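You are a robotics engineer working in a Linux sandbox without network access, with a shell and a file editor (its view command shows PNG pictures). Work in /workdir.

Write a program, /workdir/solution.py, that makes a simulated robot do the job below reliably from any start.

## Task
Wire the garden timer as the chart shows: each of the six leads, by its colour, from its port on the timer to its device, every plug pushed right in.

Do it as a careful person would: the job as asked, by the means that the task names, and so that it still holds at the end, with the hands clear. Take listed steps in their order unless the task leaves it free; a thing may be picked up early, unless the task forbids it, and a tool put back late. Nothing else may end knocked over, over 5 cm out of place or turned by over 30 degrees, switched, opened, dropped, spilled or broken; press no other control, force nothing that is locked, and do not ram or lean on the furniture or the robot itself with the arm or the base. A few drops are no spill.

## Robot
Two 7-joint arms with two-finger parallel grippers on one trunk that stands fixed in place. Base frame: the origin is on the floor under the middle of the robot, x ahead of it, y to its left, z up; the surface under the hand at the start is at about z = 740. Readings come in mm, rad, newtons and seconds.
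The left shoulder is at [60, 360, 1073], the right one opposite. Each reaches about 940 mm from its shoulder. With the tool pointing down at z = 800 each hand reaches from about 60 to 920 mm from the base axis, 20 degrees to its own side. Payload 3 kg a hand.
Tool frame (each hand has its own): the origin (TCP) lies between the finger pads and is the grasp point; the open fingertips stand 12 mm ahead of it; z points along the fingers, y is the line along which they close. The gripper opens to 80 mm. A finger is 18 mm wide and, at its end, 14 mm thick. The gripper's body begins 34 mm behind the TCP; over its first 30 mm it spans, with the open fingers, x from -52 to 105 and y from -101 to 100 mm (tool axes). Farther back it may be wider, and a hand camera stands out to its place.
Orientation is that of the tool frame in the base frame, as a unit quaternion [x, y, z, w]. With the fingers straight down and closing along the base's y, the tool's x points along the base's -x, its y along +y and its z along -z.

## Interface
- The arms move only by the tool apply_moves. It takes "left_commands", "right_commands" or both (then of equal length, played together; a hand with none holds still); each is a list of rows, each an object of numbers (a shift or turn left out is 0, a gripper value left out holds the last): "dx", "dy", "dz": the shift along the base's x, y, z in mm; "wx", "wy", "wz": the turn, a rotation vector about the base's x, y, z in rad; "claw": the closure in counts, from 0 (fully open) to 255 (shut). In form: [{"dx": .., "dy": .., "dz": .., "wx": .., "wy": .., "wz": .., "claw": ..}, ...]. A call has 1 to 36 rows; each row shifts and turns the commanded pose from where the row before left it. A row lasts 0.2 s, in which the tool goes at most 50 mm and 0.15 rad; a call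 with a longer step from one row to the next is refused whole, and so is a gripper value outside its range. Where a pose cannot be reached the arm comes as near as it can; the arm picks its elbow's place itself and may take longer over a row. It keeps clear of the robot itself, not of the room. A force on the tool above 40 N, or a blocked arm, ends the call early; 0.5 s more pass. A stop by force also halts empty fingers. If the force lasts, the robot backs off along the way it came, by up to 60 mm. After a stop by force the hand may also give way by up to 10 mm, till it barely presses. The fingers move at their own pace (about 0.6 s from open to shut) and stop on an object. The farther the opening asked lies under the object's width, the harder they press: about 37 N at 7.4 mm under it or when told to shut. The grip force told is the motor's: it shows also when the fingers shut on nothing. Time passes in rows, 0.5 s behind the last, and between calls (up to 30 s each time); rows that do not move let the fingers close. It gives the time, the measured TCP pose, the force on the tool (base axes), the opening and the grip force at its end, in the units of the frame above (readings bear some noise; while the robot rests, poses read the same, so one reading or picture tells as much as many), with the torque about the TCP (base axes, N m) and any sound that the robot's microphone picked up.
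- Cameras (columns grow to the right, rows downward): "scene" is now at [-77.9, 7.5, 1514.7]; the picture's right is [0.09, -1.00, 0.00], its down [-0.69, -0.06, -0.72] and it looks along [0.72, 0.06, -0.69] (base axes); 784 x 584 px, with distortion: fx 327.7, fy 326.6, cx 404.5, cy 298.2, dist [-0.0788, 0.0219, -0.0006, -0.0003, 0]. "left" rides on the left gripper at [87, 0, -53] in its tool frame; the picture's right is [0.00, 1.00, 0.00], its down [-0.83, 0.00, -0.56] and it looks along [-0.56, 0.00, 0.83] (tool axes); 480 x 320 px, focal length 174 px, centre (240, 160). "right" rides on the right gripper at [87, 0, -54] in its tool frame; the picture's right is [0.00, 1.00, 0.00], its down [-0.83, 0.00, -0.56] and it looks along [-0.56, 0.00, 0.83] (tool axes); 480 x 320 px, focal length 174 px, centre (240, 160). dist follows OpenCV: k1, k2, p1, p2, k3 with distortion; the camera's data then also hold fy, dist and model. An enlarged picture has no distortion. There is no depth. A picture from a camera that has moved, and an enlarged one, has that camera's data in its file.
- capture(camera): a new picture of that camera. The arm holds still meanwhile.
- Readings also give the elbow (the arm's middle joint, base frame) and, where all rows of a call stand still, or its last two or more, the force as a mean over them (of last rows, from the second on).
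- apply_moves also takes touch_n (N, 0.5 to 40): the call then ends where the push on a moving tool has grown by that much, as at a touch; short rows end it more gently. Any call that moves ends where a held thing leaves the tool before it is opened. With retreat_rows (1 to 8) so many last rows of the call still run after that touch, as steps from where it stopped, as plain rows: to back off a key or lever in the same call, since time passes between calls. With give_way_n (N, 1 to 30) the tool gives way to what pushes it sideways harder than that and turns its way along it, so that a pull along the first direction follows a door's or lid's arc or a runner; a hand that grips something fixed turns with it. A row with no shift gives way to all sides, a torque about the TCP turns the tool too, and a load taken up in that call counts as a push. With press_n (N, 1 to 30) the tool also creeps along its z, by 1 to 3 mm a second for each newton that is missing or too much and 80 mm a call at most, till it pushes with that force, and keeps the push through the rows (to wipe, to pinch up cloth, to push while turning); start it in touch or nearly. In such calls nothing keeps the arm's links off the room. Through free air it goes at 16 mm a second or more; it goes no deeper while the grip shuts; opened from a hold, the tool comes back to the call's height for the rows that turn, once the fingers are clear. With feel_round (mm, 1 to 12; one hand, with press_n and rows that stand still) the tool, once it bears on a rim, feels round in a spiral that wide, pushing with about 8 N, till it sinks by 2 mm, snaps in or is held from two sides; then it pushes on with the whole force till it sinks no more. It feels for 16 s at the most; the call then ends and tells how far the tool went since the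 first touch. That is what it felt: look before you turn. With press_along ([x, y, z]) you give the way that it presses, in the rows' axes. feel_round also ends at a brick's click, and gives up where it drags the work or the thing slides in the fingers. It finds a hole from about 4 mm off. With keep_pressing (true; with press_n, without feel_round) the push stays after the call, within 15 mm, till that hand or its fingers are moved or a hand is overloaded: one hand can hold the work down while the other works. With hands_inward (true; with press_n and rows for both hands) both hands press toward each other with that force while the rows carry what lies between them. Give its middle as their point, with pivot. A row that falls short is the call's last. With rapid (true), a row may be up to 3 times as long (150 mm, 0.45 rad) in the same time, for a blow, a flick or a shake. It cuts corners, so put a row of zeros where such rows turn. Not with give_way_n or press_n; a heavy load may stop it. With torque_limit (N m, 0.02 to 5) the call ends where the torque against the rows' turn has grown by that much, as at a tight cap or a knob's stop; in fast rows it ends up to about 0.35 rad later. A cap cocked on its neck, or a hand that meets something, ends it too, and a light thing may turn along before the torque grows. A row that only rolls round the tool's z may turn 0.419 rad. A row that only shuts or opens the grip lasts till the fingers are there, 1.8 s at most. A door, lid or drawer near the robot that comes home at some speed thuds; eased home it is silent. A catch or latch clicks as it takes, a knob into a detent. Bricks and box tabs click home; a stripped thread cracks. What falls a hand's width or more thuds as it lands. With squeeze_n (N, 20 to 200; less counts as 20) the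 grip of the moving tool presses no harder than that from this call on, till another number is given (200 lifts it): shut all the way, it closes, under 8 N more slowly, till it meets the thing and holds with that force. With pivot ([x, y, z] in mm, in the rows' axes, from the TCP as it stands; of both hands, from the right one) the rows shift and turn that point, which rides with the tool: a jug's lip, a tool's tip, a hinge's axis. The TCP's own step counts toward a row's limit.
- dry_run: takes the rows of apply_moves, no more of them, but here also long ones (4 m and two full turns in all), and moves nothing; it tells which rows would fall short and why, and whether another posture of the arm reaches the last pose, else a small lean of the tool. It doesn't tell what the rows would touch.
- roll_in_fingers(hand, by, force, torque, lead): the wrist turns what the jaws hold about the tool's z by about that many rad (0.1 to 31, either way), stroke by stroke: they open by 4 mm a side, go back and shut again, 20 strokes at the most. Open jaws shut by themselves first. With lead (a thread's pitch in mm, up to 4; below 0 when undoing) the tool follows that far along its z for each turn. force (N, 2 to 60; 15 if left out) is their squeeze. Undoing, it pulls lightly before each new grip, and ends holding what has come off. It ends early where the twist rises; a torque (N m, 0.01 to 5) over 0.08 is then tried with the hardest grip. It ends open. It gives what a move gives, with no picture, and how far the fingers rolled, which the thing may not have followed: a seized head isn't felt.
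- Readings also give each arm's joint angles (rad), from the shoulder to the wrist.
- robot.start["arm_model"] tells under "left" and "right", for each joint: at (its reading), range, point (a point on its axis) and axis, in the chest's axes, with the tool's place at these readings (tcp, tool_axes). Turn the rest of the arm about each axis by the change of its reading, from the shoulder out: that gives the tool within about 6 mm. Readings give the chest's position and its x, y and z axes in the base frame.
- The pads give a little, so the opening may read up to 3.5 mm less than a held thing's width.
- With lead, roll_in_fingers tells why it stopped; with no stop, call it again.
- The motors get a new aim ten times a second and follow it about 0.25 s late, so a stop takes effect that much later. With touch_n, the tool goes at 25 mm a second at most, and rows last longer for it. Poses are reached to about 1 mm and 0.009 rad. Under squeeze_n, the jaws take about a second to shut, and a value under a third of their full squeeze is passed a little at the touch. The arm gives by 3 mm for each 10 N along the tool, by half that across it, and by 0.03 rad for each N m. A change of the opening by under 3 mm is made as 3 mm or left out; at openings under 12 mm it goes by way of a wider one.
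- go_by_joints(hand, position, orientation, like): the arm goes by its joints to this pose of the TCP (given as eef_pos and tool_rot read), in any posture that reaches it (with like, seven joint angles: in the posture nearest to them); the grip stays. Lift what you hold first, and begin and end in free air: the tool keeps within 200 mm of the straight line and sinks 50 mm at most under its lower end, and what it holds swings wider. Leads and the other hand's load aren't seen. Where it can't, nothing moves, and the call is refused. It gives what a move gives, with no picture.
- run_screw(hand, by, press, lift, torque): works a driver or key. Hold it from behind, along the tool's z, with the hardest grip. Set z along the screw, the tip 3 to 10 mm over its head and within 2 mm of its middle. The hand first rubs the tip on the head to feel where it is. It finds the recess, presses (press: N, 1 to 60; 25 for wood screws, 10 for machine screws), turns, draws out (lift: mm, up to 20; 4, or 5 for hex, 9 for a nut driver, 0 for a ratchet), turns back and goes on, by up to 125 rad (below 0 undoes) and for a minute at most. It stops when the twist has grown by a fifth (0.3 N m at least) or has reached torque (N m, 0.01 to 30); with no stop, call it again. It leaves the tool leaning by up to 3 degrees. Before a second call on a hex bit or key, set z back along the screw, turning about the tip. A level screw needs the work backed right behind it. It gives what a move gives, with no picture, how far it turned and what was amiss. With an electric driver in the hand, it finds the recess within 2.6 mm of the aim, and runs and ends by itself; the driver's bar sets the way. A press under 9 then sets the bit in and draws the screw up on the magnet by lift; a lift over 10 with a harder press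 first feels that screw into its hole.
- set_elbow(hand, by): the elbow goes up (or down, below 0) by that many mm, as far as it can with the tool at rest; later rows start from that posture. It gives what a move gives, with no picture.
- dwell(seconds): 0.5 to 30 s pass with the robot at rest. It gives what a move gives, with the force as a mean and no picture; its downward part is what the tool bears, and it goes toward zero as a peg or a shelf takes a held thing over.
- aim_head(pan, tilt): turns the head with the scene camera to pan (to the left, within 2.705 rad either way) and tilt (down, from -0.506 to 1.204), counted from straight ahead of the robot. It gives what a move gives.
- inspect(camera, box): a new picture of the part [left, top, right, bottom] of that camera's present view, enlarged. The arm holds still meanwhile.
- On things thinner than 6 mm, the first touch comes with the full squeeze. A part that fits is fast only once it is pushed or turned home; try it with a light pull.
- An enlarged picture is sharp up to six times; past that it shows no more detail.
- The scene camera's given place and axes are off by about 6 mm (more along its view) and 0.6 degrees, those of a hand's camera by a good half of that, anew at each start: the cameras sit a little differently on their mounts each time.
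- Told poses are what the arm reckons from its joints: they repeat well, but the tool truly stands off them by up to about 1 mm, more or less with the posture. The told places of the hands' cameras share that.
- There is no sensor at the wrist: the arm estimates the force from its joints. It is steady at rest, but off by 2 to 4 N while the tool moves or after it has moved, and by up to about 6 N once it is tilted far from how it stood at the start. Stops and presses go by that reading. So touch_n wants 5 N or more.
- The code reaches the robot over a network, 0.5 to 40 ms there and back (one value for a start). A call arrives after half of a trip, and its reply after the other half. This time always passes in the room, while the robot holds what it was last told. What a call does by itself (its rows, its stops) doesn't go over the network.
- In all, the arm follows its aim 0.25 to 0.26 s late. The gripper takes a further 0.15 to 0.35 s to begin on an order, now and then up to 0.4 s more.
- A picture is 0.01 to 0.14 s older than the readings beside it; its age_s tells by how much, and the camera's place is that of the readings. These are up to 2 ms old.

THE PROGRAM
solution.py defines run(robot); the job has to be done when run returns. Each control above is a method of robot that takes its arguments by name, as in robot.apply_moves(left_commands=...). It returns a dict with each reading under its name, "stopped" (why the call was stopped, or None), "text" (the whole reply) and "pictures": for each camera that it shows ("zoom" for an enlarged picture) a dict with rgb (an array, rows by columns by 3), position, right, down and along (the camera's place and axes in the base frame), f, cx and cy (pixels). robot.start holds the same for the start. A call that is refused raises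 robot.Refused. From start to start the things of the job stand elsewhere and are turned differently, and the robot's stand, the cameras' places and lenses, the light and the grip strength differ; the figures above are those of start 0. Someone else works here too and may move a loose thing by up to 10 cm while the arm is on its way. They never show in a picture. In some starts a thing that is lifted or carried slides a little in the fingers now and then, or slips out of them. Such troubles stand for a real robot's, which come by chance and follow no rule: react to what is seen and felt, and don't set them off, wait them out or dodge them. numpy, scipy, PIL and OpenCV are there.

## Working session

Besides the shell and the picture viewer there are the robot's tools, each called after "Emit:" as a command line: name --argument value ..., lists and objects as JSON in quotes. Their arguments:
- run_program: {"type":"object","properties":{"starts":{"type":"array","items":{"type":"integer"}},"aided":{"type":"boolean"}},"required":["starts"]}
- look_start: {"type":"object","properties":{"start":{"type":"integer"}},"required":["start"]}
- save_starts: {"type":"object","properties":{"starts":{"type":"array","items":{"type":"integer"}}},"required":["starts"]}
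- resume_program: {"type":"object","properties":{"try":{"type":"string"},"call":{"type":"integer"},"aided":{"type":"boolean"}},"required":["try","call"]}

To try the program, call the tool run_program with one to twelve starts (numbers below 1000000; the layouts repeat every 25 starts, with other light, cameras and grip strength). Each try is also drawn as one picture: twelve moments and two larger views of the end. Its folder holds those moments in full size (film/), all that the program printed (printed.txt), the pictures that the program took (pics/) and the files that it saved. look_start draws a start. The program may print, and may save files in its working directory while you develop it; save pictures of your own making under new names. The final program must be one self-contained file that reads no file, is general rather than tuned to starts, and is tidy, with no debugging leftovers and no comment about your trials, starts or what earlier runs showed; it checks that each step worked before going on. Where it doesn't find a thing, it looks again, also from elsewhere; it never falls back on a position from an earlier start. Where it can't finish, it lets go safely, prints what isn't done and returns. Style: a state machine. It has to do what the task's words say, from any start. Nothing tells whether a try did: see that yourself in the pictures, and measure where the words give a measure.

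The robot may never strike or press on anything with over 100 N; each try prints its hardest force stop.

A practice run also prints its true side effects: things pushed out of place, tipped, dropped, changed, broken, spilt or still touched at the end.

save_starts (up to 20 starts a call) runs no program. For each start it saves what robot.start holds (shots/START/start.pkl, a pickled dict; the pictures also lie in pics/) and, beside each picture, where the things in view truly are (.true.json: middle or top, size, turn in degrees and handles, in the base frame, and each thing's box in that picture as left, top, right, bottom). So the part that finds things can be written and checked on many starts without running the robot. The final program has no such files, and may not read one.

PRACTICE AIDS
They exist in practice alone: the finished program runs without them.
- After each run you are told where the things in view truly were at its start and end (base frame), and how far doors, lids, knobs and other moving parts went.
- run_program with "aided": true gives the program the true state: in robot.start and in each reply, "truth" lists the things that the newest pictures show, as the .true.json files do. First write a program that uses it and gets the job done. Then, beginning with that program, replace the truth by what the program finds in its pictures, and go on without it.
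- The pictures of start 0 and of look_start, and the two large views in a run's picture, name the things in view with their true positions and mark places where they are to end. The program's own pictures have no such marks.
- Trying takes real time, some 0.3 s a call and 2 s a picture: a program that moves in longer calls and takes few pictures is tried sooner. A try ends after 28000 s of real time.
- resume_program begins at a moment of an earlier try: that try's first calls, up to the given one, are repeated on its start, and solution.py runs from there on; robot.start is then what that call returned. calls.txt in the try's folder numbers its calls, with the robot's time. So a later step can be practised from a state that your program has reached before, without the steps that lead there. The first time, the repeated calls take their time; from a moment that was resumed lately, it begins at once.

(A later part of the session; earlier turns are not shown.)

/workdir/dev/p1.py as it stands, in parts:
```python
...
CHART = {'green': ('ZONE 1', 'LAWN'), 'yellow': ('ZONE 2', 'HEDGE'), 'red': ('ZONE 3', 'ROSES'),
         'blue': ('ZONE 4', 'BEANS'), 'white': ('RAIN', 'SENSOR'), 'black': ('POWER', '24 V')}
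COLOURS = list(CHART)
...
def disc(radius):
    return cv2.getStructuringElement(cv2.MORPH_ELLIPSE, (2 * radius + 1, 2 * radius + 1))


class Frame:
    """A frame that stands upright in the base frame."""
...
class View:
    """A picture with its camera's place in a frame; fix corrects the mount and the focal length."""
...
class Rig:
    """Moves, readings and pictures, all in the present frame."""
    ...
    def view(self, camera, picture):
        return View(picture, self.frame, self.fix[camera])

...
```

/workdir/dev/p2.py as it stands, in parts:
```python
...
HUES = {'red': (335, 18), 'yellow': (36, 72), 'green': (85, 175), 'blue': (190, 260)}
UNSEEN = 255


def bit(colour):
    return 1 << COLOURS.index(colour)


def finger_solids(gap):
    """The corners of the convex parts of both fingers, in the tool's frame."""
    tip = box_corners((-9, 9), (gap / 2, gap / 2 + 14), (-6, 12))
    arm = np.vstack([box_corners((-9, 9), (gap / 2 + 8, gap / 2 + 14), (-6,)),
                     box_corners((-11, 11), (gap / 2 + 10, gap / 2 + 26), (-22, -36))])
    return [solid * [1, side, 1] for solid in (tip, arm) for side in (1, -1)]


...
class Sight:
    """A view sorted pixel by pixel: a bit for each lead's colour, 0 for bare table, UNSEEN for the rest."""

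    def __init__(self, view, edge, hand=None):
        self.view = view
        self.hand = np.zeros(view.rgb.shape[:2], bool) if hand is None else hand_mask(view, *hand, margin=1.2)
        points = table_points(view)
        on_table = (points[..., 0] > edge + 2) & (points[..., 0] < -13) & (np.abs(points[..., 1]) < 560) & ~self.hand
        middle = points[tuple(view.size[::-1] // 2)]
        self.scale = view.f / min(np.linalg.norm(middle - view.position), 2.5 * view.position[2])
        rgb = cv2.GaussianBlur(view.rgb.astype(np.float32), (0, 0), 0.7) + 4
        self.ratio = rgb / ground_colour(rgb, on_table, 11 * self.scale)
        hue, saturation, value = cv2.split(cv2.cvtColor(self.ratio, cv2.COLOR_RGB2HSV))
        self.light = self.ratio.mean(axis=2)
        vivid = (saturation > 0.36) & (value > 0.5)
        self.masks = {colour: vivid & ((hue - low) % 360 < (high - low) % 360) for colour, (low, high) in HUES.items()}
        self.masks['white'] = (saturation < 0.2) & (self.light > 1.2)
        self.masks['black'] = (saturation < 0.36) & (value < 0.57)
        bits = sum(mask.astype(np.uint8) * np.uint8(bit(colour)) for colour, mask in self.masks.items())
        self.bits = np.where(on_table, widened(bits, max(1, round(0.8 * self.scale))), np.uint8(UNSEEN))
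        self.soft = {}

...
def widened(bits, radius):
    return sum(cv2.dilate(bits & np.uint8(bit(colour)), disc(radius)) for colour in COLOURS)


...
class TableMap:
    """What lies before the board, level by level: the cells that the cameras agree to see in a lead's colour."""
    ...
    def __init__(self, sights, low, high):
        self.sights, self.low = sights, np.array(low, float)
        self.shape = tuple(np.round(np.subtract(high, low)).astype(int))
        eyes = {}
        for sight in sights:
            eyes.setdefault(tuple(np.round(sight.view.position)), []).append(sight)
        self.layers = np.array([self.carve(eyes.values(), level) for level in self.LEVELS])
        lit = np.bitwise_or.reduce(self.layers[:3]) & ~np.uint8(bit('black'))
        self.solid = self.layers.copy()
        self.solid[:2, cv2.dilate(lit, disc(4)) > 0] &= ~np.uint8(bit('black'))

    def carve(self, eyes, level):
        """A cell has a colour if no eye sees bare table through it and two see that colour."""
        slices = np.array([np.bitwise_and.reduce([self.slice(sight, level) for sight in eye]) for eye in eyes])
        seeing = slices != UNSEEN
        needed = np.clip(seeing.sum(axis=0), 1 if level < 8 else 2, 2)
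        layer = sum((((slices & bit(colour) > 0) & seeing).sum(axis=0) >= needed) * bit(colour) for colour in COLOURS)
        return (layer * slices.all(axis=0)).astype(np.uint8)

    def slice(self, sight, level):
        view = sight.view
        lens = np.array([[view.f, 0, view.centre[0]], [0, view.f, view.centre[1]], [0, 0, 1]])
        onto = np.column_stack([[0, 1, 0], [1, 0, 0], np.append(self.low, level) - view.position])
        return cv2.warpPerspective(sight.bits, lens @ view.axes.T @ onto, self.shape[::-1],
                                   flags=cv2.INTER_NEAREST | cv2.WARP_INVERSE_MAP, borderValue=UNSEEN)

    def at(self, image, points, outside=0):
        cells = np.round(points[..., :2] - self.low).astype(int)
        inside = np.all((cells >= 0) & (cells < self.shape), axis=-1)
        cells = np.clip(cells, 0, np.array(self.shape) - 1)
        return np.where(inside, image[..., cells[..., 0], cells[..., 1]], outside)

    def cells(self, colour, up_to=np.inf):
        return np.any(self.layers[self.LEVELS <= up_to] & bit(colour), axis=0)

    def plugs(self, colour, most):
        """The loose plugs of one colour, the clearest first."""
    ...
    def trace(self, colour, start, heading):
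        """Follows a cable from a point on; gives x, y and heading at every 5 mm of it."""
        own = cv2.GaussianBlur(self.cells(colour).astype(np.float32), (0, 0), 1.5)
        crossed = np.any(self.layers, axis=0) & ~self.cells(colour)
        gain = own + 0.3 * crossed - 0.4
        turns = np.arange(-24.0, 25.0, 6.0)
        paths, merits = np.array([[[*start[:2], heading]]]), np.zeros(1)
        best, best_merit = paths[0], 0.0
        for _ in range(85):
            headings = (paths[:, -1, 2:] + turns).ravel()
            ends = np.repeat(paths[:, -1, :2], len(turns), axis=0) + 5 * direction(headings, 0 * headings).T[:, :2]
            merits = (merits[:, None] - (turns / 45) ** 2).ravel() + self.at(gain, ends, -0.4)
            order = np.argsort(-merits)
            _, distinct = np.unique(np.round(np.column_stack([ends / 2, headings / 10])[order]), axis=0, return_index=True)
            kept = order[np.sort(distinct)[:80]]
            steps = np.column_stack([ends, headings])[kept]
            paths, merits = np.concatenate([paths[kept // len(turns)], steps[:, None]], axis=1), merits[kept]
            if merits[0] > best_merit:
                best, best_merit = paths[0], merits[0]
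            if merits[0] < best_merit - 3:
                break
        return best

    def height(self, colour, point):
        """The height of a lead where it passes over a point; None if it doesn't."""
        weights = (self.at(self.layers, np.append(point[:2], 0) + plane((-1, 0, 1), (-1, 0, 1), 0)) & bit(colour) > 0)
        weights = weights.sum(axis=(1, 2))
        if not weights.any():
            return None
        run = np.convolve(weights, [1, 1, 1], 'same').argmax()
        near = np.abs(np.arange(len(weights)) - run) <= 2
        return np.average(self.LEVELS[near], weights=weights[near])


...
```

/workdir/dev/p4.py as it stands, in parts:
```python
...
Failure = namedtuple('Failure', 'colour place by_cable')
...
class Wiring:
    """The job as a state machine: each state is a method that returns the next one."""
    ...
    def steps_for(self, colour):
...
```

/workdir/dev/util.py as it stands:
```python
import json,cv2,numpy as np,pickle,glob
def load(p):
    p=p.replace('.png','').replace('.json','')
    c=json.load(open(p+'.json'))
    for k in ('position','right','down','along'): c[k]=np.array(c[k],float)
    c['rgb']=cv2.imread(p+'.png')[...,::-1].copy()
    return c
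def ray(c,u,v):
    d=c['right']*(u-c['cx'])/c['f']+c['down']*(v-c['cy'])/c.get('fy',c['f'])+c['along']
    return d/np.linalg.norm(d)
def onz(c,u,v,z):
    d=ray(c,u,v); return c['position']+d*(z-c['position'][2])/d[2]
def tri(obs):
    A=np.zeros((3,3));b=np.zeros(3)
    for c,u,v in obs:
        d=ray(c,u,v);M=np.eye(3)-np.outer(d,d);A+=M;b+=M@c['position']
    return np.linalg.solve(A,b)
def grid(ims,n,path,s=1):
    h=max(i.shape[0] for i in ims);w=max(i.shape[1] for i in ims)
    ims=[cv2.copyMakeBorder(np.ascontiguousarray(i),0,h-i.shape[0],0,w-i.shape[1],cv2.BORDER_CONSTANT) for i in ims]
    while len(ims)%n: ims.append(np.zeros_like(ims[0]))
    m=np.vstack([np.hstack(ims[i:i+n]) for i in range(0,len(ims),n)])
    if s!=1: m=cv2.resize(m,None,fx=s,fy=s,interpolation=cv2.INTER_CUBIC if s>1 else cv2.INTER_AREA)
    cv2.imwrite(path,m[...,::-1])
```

```bash
cd /workdir/runs/011_start0 && ls | head -60 && cat log.txt; cd ../../dev; cat > show.py <<'E'
import sys,glob
from util import *
d=sys.argv[1]; n=int(sys.argv[2]); s=float(sys.argv[3])
fs=[f for p in sys.argv[4:] for f in sorted(glob.glob(f'/workdir/runs/{d}/{p}'))]
ims=[]
for f in fs:
    im=cv2.imread(f)[...,::-1].copy(); cv2.putText(im,f.split('/')[-1][:-4],(3,14),0,0.5,(255,0,255),1); ims.append(im)
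grid(ims,n,'/workdir/dev/v/a.png',s)
E
python show.py 011_start0 2 0.8 'top0[1-5].jpg' 'map0[1-5].png'
```

```text
calls.txt
film
film.png
log.txt
map01.png
map02.png
map03.png
map04.png
map05.png
measure01_0.jpg
measure02_0.jpg
measure02_1.jpg
measure03_0.jpg
measure04_0.jpg
near01.jpg
near02.jpg
near03.jpg
near04.jpg
pics
printed.txt
push01_1.jpg
push02_1.jpg
push02_2.jpg
push03_1.jpg
push04_1.jpg
solution.py
state01.pkl
state02.pkl
state03.pkl
state04.pkl
state05.pkl
survey01.pkl
survey02.pkl
survey03.pkl
survey04.pkl
survey05.pkl
top01.jpg
top02.jpg
top03.jpg
top04.jpg
top05.jpg
#0 t2 3s find_board  
#4 t22 19s calibrate [776.9, 100.7, 739.6] 0.03 edge -251.5 
#33 t24 7s survey R1 in 0  | gre(-100,-192,7 h92 0.87) gre(-136,-127,7 h89 0.85) yel(-139,-16,8 h-92 0.93) yel(-104,48,7 h-92 0.92) red(-71,73,7 h-90 0.88) red(-38,138,7 h-89 0.87) blu(-208,-156,7 h93 0.96) blu(-171,-219,7 h93 0.94) whi(-170,78,8 h-72 0.97) whi(-181,6,8 h-72 0.88) bla(-56,-42,6 h74 0.84) bla(-37,-106,6 h69 0.78) 
#43 t24 3s choose white->RAIN left cost 7.2/2.3 direct [-171.7, 82.8, 14.0, -71.8, 15.7, 0.0] plug [-170.2, 78.3, 7.8] h-72 p-0 s0.97 
#43 t35 6s approach white->RAIN left cost 10.4/3.2 direct [-170.5, 80.5, 13.8, -72.4, 14.1, 0.0] plug [-170.0, 78.9, 6.9] h-72 p-2 s0.99 
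      stopped: stopped in row 11 (left hand): the force on the tool changed by as much as was asked; the commanded pose now l
#49 t42 4s take [-170.3, 81.3, 14.3, -72.3, 14.2, 0.0] gap 10.6 F [1.4, 1.1, 3.0]  
#53 t45 5s lift [-172.6, 88.7, 78.9, -72.2, 16.1, -0.1] gap 10.6 F [0.6, 0.3, 0.5]  
#54 t52 14s bring [-102.3, -52.7, 72.9, -0.2, 16.4, -0.1] gap 10.6 F [-1.7, 0.7, 1.8]  
#55 t52 1s measure prior [-0.5, -0.4, 7.7] 16 now [3.0, -0.4, 8.8] 40 s0.40 TRUE [0.8, -0.9, 7.6] at [-85.4, 0.4, 17.4] 
#56 t58 8s insert [-31.2, -54.3, 57.1, 0.1, 40.6, 0.1] gap 10.6 F [-0.8, -0.2, 1.0]  
#58 t68 20s push [-13.8, -55.2, 54.5, 0.1, 40.3, 0.1] gap 11.0 F [-8.2, -1.3, 0.6] whi-54:0.09/8.5 TRUE [3.9, -1.5, 6.0] at [2.6, -2.7, -0.6] 
#66 t71 4s let_go  
#68 t74 8s survey R2 in 0 whi-54:0.06/4.0 | gre(-100,-192,7 h92 0.88) gre(-136,-127,7 h90 0.84) yel(-139,-16,7 h-92 0.93) yel(-104,48,7 h-92 0.69) red(-71,73,7 h-90 0.90) red(-38,138,7 h-89 0.87) blu(-208,-156,7 h93 0.96) blu(-171,-219,7 h93 0.95) whi(-35,-48,12 h-27 0.91) whi(-185,-30,8 h-30 0.83) bla(-36,-106,6 h69 0.78) bla(-55,-40,6 h77 0.63) 
#79 t74 2s choose white->SENSOR right cost 7.7/0.8 direct [-188.8, -27.7, 14.2, -30.3, 17.5, 0.0] plug [-184.6, -30.2, 8.1] h-30 p2 s0.83 
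#79 t84 5s approach white->SENSOR right cost 8.5/0.8 direct [-187.5, -28.0, 13.9, -29.7, 15.0, 0.0] plug [-183.3, -30.4, 6.9] h-30 p-1 s1.00 
      stopped: stopped in row 12 (right hand): the force on the tool changed by as much as was asked; the commanded pose now 
#85 t91 4s take [-186.9, -28.0, 14.8, -29.7, 14.7, -0.2] gap 10.8 F [1.0, 0.1, 1.2]  
#89 t94 6s lift [-193.9, -24.4, 79.9, -29.9, 15.8, 0.0] gap 10.8 F [0.0, 0.4, -1.0]  
#90 t108 27s bring [-105.8, -326.4, 74.0, -0.3, 15.7, 0.0] gap 10.8 F [-1.0, 1.4, -0.2]  
#92 t108 1s measure prior [-2.2, -0.3, 8.7] 16 now [-4.7, 0.6, 7.6] 7 s0.49 TRUE [-0.3, -0.2, 9.0] at [-87.6, -1.6, 17.4] 
#93 t113 9s insert [-33.8, -325.7, 55.8, -0.3, 6.5, 0.0] gap 10.8 F [0.8, -0.0, 0.4]  
#95 t121 10s push [-37.2, -325.8, 56.6, -0.3, 6.5, 0.0] gap 10.8 F [1.1, -0.2, 0.0] whi-325:0.01/9.0 TRUE [-1.0, 0.1, 9.4] at [-19.6, -0.7, -0.6] 
#101 t125 6s bring_back [-106.0, -325.3, 73.3, 0.3, 6.5, -0.0] gap 10.8 F [1.5, -0.5, -1.2]  
#102 t125 1s measure prior [-4.7, 0.6, 7.6] 7 now [-3.5, 0.1, 7.7] 3 s0.66 TRUE [-0.9, -0.3, 9.1] at [-88.6, -0.6, 16.4] 
      stopped: stopped in row 10 (right hand): it sank and bears again, or is held from two sides; the commanded pose is now 
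      feel: []
#103 t142 27s insert [-21.2, -325.3, 60.5, -0.7, 0.7, -0.2] gap 10.8 F [-0.3, -0.2, -1.7]  
#106 t148 9s push [-13.5, -325.5, 56.7, -0.6, 0.2, -0.2] gap 10.6 F [-3.6, 0.0, -5.5] whi-325:0.87/-2.0 TRUE [1.6, -0.2, 8.3] at [0.4, -0.7, 0.4] 
#111 t152 2s let_go  
#113 t155 8s survey R3 in 1 whi-325:1.00/-2.2 | gre(-100,-192,7 h92 0.88) gre(-136,-127,7 h89 0.79) yel(-139,-16,8 h-92 0.93) yel(-104,48,8 h-92 0.92) red(-71,73,7 h-90 0.91) red(-38,138,7 h-90 0.87) blu(-171,-219,7 h93 0.89) blu(-204,-157,8 h90 0.79) whi(-36,-31,9 h60 0.84) bla(-37,-106,6 h69 0.77) bla(-56,-41,7 h76 0.70) 
#124 t155 2s choose yellow->ZONE 2 left cost 8.1/0.8 direct [-138.7, -10.8, 14.1, -92.0, 16.7, 0.0] plug [-138.9, -15.8, 7.5] h-92 p1 s0.93 
#124 t166 5s approach yellow->ZONE 2 left cost 8.9/0.8 direct [-138.0, -10.6, 14.0, -91.9, 15.5, 0.0] plug [-138.2, -15.5, 7.0] h-92 p-1 s1.00 
      stopped: stopped in row 11 (left hand): the force on the tool changed by as much as was asked; the commanded pose now l
#130 t173 3s take [-138.1, -10.5, 14.2, -91.5, 15.3, 0.0] gap 10.6 F [-0.4, -0.2, 1.8]  
#134 t177 5s lift [-138.0, -2.9, 79.3, -91.6, 15.8, 0.1] gap 10.6 F [-1.1, 0.7, 0.1]  
#135 t180 6s bring [-106.0, 55.3, 74.1, -0.2, 16.0, -0.3] gap 10.6 F [-0.0, -0.3, 1.5]  
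#136 t180 0s measure prior [-3.0, 0.0, 8.3] 16 now [-5.0, -0.4, 10.4] 13 s0.95 TRUE [-2.5, -1.8, 9.8] at [-85.4, -0.6, 17.4] 
#137 t186 8s insert [-35.1, 53.9, 57.0, 0.2, 12.6, -0.0] gap 10.6 F [-0.0, -0.6, 2.4]  
#139 t195 11s push [-18.6, 54.4, 55.4, 0.1, 11.9, 0.1] gap 10.6 F [-5.4, 0.5, -2.3] yel54:1.00/-1.2 TRUE [-2.0, -1.1, 8.6] at [0.6, -0.7, -0.6] 
#146 t198 2s let_go  
#148 t201 7s survey R4 in 2 yel54:1.00/-1.5 whi-325:1.00/-2.0 | gre(-100,-192,7 h92 0.87) gre(-136,-127,7 h90 0.78) yel(-104,48,7 h-92 0.90) red(-38,138,7 h-90 0.84) red(-70,74,7 h-90 0.81) blu(-171,-219,7 h93 0.89) blu(-204,-157,7 h90 0.78) whi(-36,-31,9 h60 0.87) bla(-36,-106,6 h69 0.78) bla(-55,-41,6 h76 0.70) 
#160 t201 2s choose yellow->HEDGE left cost 7.5/3.0 direct [-104.8, 55.4, 17.2, -91.5, 22.7, 7.0] plug [-103.8, 48.2, 7.4] h-92 p1 s0.90 
#160 t212 6s approach yellow->HEDGE left cost 9.2/1.7 direct [-104.4, 54.9, 16.7, -92.6, 16.8, 7.0] plug [-103.5, 48.8, 6.9] h-93 p1 s0.88 
      stopped: stopped in row 11 (left hand): the force on the tool changed by as much as was asked; the commanded pose now l
#166 t219 7s take [-104.3, 54.6, 17.3, -92.6, 16.8, 6.8] gap 10.6 F [-1.3, 0.3, 1.4]  
#170 t223 6s lift [-102.8, 62.8, 82.0, -92.5, 16.1, 0.0] gap 10.6 F [-1.4, 0.5, 1.9]  
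#171 t235 22s bring [-107.7, 327.9, 77.1, -0.0, 15.7, 0.0] gap 10.6 F [-1.9, -1.3, 1.2]  
#173 t235 1s measure prior [-2.5, -0.2, 11.6] 16 now [-3.0, 0.1, 12.9] 16 s0.93 TRUE [-3.3, -1.5, 14.1] at [-85.2, 1.4, 16.4] 
#174 t240 8s insert [-34.7, 325.1, 59.2, -0.1, 16.2, 0.0] gap 10.6 F [-0.6, -1.5, 0.7]  
#176 t248 10s push [-21.1, 325.5, 58.9, -0.0, 15.9, 0.0] gap 10.6 F [-4.9, 2.0, -0.3] yel325:0.99/0.2 TRUE [-3.0, -1.2, 12.8] at [0.8, -0.7, -0.6] 
#182 t250 2s let_go  
#184 t253 8s survey R5 in 3 yel325:1.00/-2.0 yel54:1.00/-1.5 whi-325:1.00/-2.2 | gre(-100,-192,7 h92 0.87) gre(-135,-127,7 h89 0.79) red(-37,138,7 h-90 0.84) red(-71,73,7 h-90 0.82) blu(-171,-219,7 h94 0.90) blu(-204,-157,7 h90 0.78) whi(-36,-31,9 h60 0.87) bla(-36,-106,6 h69 0.77) bla(-55,-41,6 h76 0.72) 
```

View /workdir/dev/v/a.png

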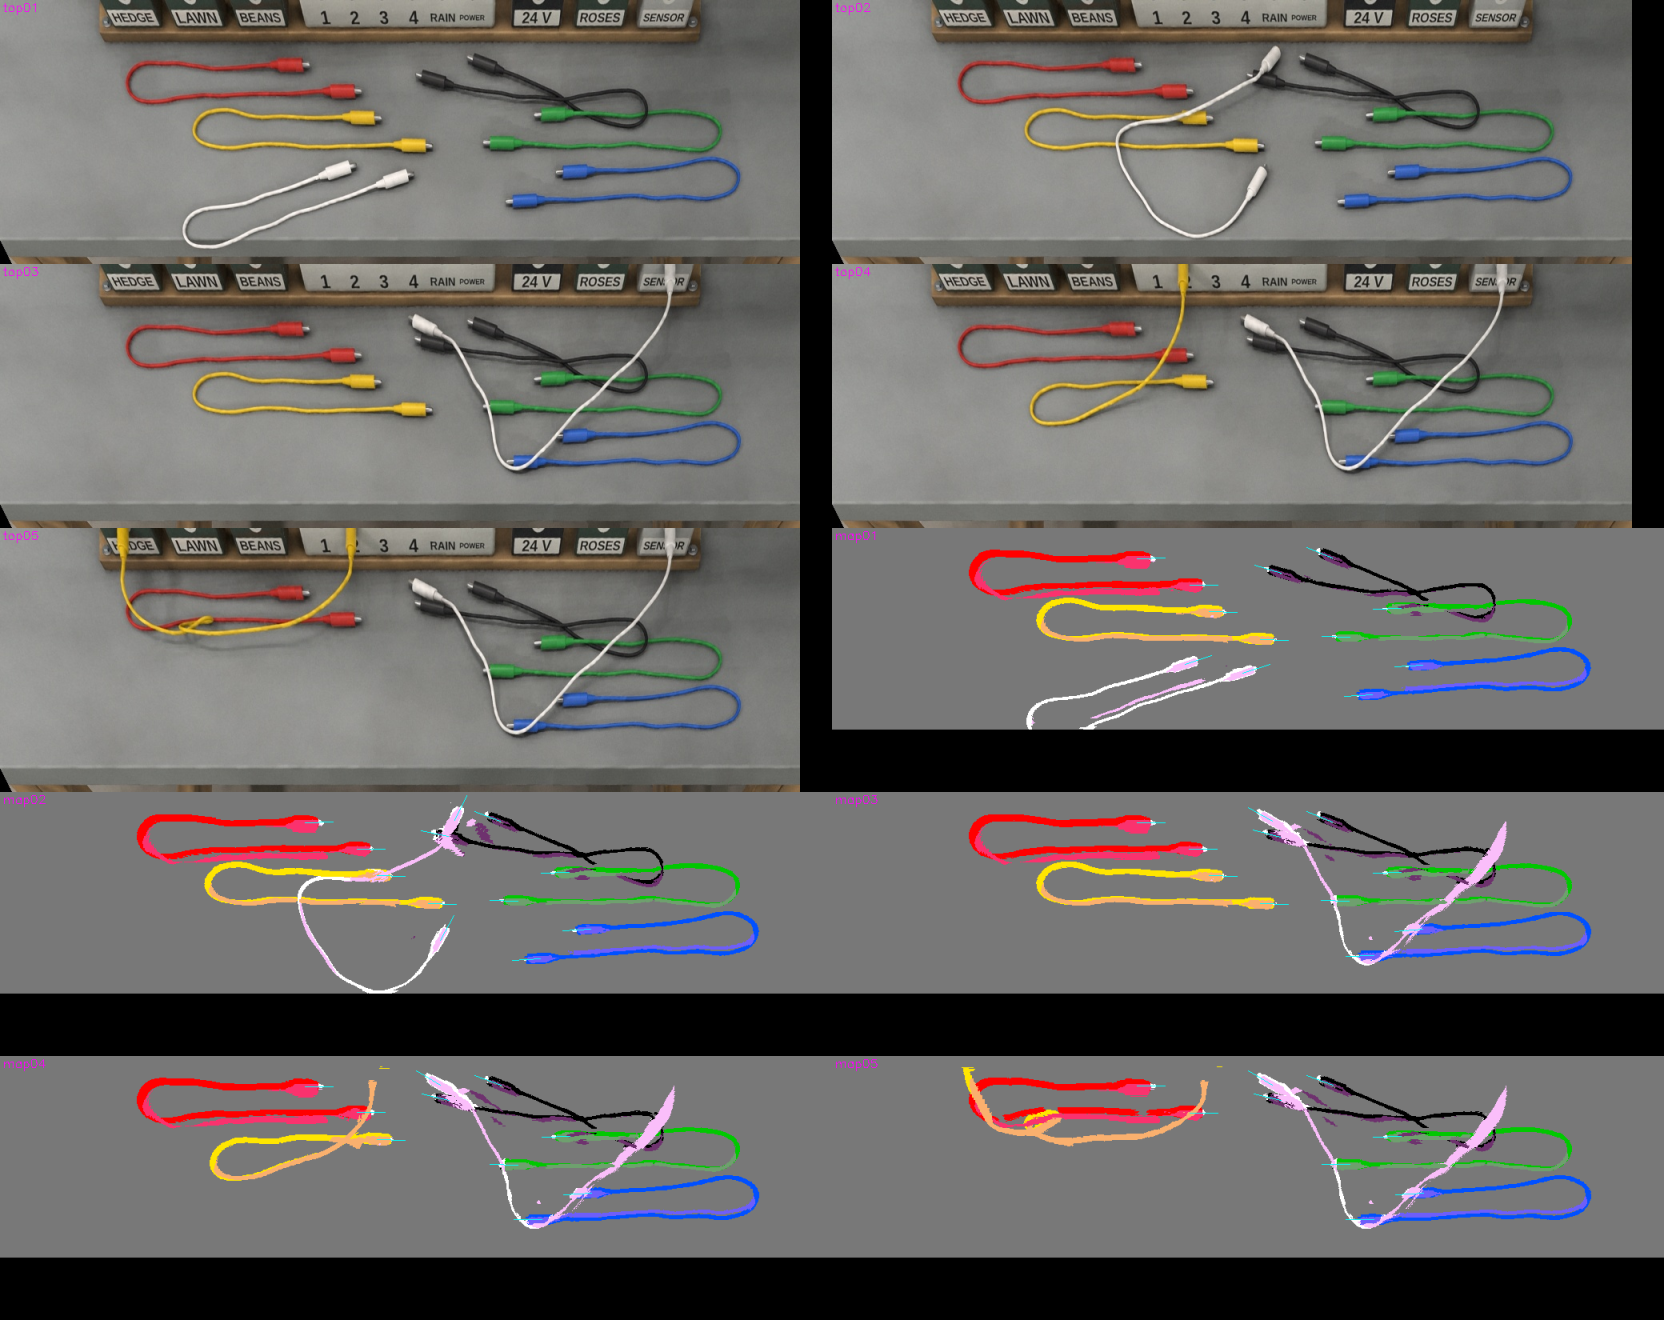

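```bash
cd /workdir/dev && python show.py 011_start0 3 1 'measure*.jpg' 'push*.jpg' && cp v/a.png v/b.png && python show.py 011_start0 1 0.8 'near*.jpg'
```

```text
(no output)
```

View /workdir/dev/v/b.png

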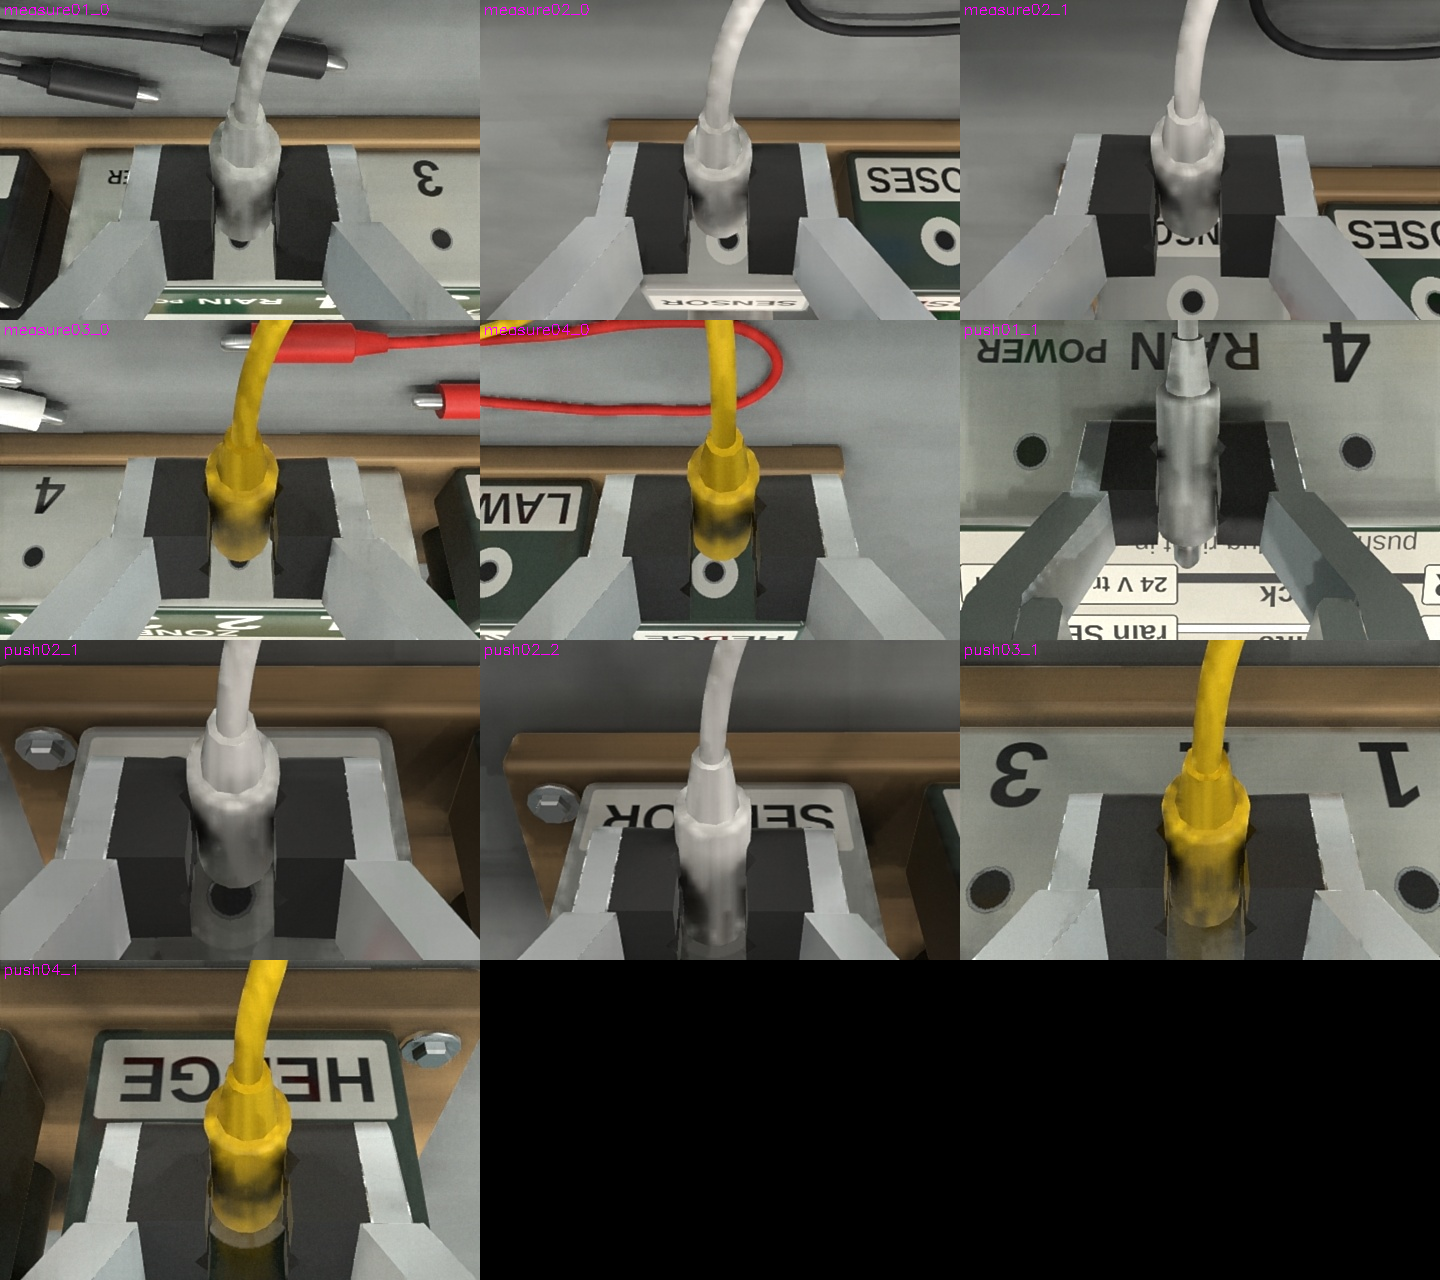

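View /workdir/dev/v/a.png

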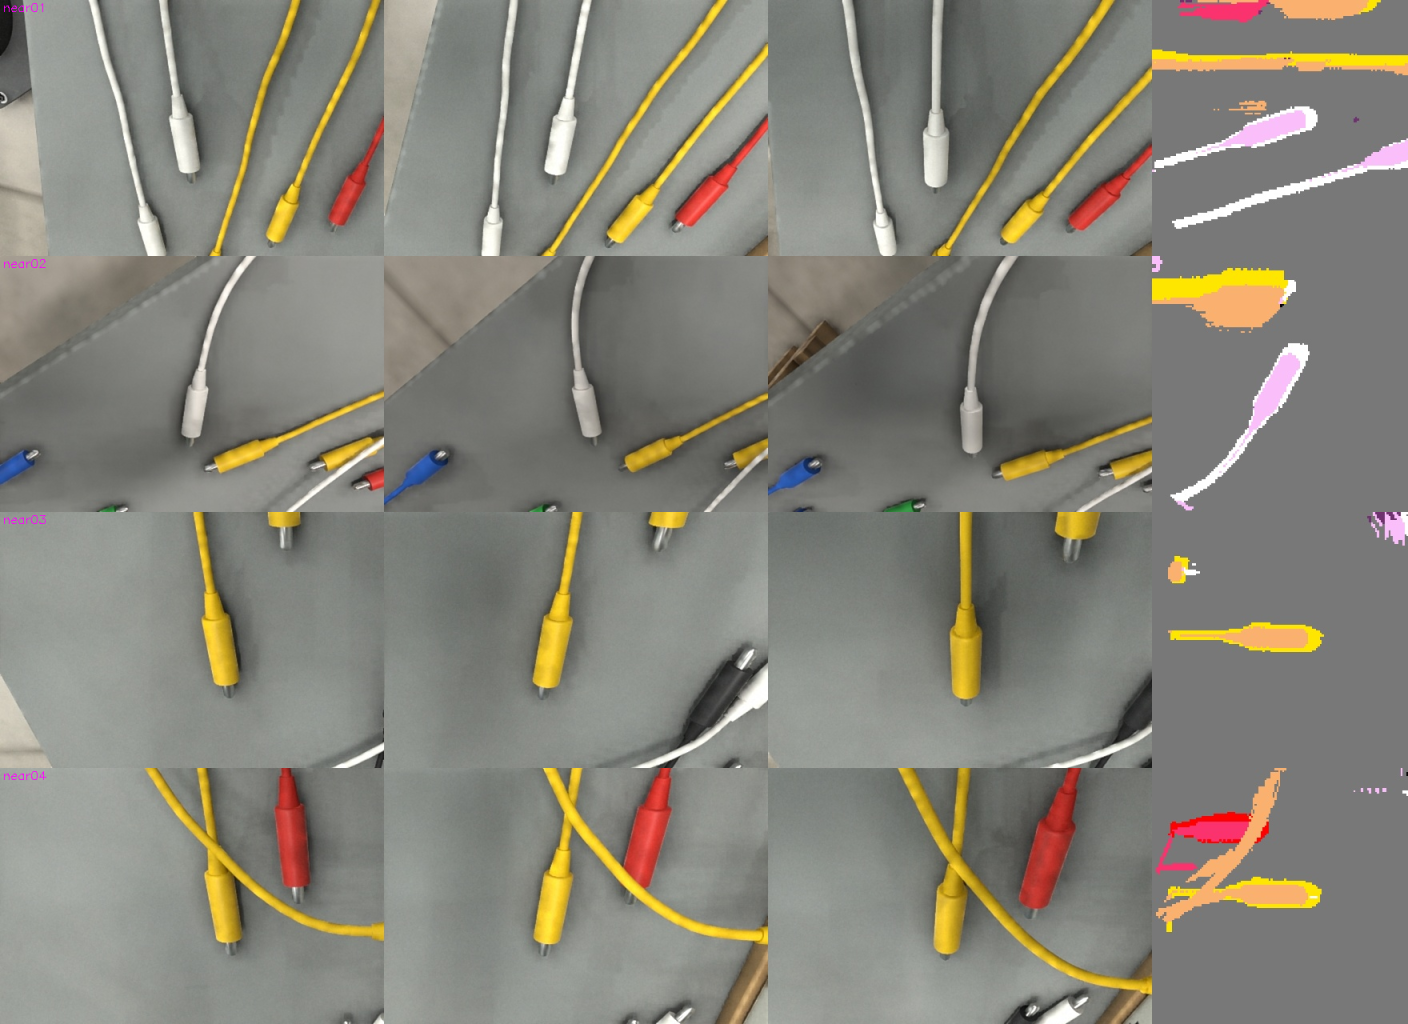

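```bash
cd /workdir/dev && python - <<'E'
s=open('p2.py').read()
s=s.replace("UNSEEN = 255\n","UNSEEN, OFF_TABLE = 255, 128\n")
s=s.replace('''    """A view sorted pixel by pixel: a bit for each lead's colour, 0 for bare table, UNSEEN for the rest."""''',
'''    """A view sorted pixel by pixel: a bit for each lead's colour, and one where the table isn't behind."""''')
s=s.replace('''        self.bits = np.where(on_table, widened(bits, max(1, round(0.8 * self.scale))), np.uint8(UNSEEN))
''','''        bits = widened(bits, max(1, round(0.8 * self.scale)))
        self.bits = np.where(on_table, bits, bits & ~np.uint8(GREYS) | np.uint8(OFF_TABLE))
        self.bits[self.hand] = UNSEEN
''')
s=s.replace('''def finger_solids(gap):''','''GREYS = bit('black') | bit('white')  # these tell only against the table


def finger_solids(gap):''')
a=s.index("        self.layers = np.array([self.carve("); b=s.index("    def slice(self")
s=s[:a]+'''        self.layers, self.solid = np.zeros((2, len(self.LEVELS), *self.shape), np.uint8)
        for index, level in enumerate(self.LEVELS):
            slices = np.array([np.bitwise_and.reduce([self.slice(sight, level) for sight in eye]) for eye in eyes.values()])
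            self.layers[index] = self.solid[index] = self.agreed(slices, level)
            if index >= 2:
                lying = np.array([self.lying_behind(eye[0].view.position, level) for eye in eyes.values()])
                self.solid[index] &= np.bitwise_or.reduce(np.where(slices == UNSEEN, 0, slices) & ~lying)
        shaded = cv2.dilate(np.bitwise_or.reduce(self.solid[:3]) & ~np.uint8(bit('black')), disc(4)) > 0
        self.solid[:2, shaded] &= ~np.uint8(bit('black'))
        bulk = cv2.morphologyEx(np.minimum(self.solid[1], 1), cv2.MORPH_OPEN, disc(5)) > 0
        self.solid[2, bulk] |= self.solid[1, bulk]

    @staticmethod
    def agreed(slices, level):
        """A cell has a colour if two eyes see that there and none sees past the cell."""
        layer = np.zeros(slices.shape[1:], np.uint8)
        for colour in COLOURS:
            blind = (slices & OFF_TABLE > 0) if bit(colour) & GREYS else (slices == UNSEEN)
            seen = (slices & bit(colour) > 0) & ~blind
            needed = np.clip((~blind).sum(axis=0), 1 if level < 8 else 2, 2)
            covered = blind | (slices & ~np.uint8(OFF_TABLE) > 0)
            layer[(seen.sum(axis=0) >= needed) & covered.all(axis=0)] |= bit(colour)
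        return layer

    def lying_behind(self, eye, level):
        """The leads on the table that an eye sees through each cell of a level: they explain its colour there."""
        behind = np.zeros(self.shape, np.uint8)
        for low, layer in zip(self.LEVELS[:2], self.layers[:2]):
            stretch = (eye[2] - low) / (eye[2] - level)
            warp = np.column_stack([stretch * np.eye(2), ((eye[:2] - self.low) * (1 - stretch))[::-1]])
            behind |= cv2.warpAffine(layer, warp, self.shape[::-1], flags=cv2.INTER_NEAREST | cv2.WARP_INVERSE_MAP)
        return widened(behind, 2)

'''+s[b:]
s=s.replace("return np.any(self.layers[self.LEVELS <= up_to] & bit(colour), axis=0)","return np.any(self.solid & bit(colour), axis=0)").replace("def cells(self, colour, up_to=np.inf)","def cells(self, colour)")
s=s.replace("crossed = np.any(self.layers, axis=0)","crossed = np.any(self.solid, axis=0)").replace("(self.at(self.layers, np.append","(self.at(self.solid, np.append")
open('p2.py','w').write(s)
E
cat > off.py <<'E'
from util import *
import os,time,sys
exec(''.join(open(f'/workdir/dev/p{i}.py').read() for i in (1,2,3,4)))
PAL=np.array([[0,200,0],[255,230,0],[255,0,0],[0,80,255],[255,255,255],[0,0,0]])
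def paint(T):
    im=np.full(T.shape+(3,),120,np.uint8)
    for lv,layer in zip(T.LEVELS,T.solid):
        for i in range(6): im[(layer>>i)&1>0]=PAL[i] if lv<8 else (PAL[i]*0.55+np.array([110,50,110])).astype(np.uint8)
    return im
class FakeRig:
    def __init__(s,fr): s.frame=fr
    shoulder=Rig.shoulder
def world(run,n):
    s=pickle.load(open(f'/workdir/runs/{run}/state{n:02d}.pkl','rb')); fr=Frame(*s['frame'])
    S=[Sight(View(p,fr,s['fix'][c]),s['edge'],h) for p,c,h in pickle.load(open(f'/workdir/runs/{run}/survey{n:02d}.pkl','rb'))]
    w=Wiring.__new__(Wiring); w.rig=FakeRig(fr); w.edge=s['edge']; w.plugged=s['plugged']; w.failures=[Failure(*x) for x in s['failures']]
    w.table=TableMap(S,(w.edge,-520),(0,520))
    w.loose={c:w.table.plugs(c,sum(k not in w.plugged for k in pair)) for c,pair in CHART.items() if not set(pair)<=set(w.plugged)}
    return w
def F(x): return np.round(np.array(x,float),1).tolist()
def steps(w,n=99):
    for st in sorted([s for c in w.loose for s in w.steps_for(c)],key=lambda s:s.cost)[:n]:
        print(f'{st.colour}->{st.socket} {st.grip.hand} {st.cost:.1f}/{st.grip.cost:.1f} {"CABLE" if st.spots else "direct" if st.grip.direct else "RELAY"} {F(st.grip.pose)}')
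E
cat > t5.py <<'E'
from off import *
ims=[]
for n in (1,2,4,5):
    t=time.time(); w=world('011_start0',n); print(time.time()-t); ims.append(paint(w.table)[::-1,::-1])
    if n==1: steps(w,14)
ims.append(np.hstack([s.view.rgb for s in w.table.sights[3:6]])[:,:1040])
grid(ims,1,'v/a.png')
E
python t5.py
```

```text
2.600541353225708
white->RAIN left 6.4/1.6 direct [-171.7, 82.8, 14.0, -71.8, 15.7, 0.0]
yellow->ZONE 2 left 8.1/0.8 direct [-138.7, -10.9, 14.1, -91.8, 16.8, 0.0]
black->24 V right 8.1/4.7 RELAY [-42.7, -109.2, 19.6, 69.3, 9.0, -18.0]
red->ZONE 3 left 8.2/5.8 RELAY [-41.4, 141.2, 18.4, -89.4, -0.2, 18.0]
red->ZONE 3 left 8.7/2.0 direct [-72.7, 76.0, 16.5, -89.9, 0.3, 12.0]
yellow->HEDGE left 8.8/2.3 direct [-105.0, 54.1, 16.7, -91.8, 16.8, 7.0]
red->ROSES left 9.0/4.5 RELAY [-73.8, 77.7, 18.5, -89.9, 8.3, 15.0]
black->POWER right 9.4/4.5 RELAY [-60.8, -45.6, 18.6, 73.8, 8.3, -15.0]
blue->ZONE 4 right 9.4/0.8 direct [-170.8, -223.6, 14.0, 93.4, 16.0, 0.0]
white->RAIN left 9.8/0.7 direct [-182.4, 10.6, 14.0, -71.9, 15.6, 0.0]
white->SENSOR left 10.2/3.2 RELAY [-182.4, 10.6, 14.0, -71.9, 15.6, 0.0]
yellow->ZONE 2 left 10.9/2.3 direct [-105.0, 54.1, 16.7, -91.8, 16.8, 7.0]
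black->POWER right 11.0/4.7 RELAY [-42.7, -109.2, 19.6, 69.3, 9.0, -18.0]
yellow->HEDGE left 12.0/0.8 direct [-138.7, -10.9, 14.1, -91.8, 16.8, 0.0]
2.642240524291992
2.27433180809021
2.2404093742370605
```

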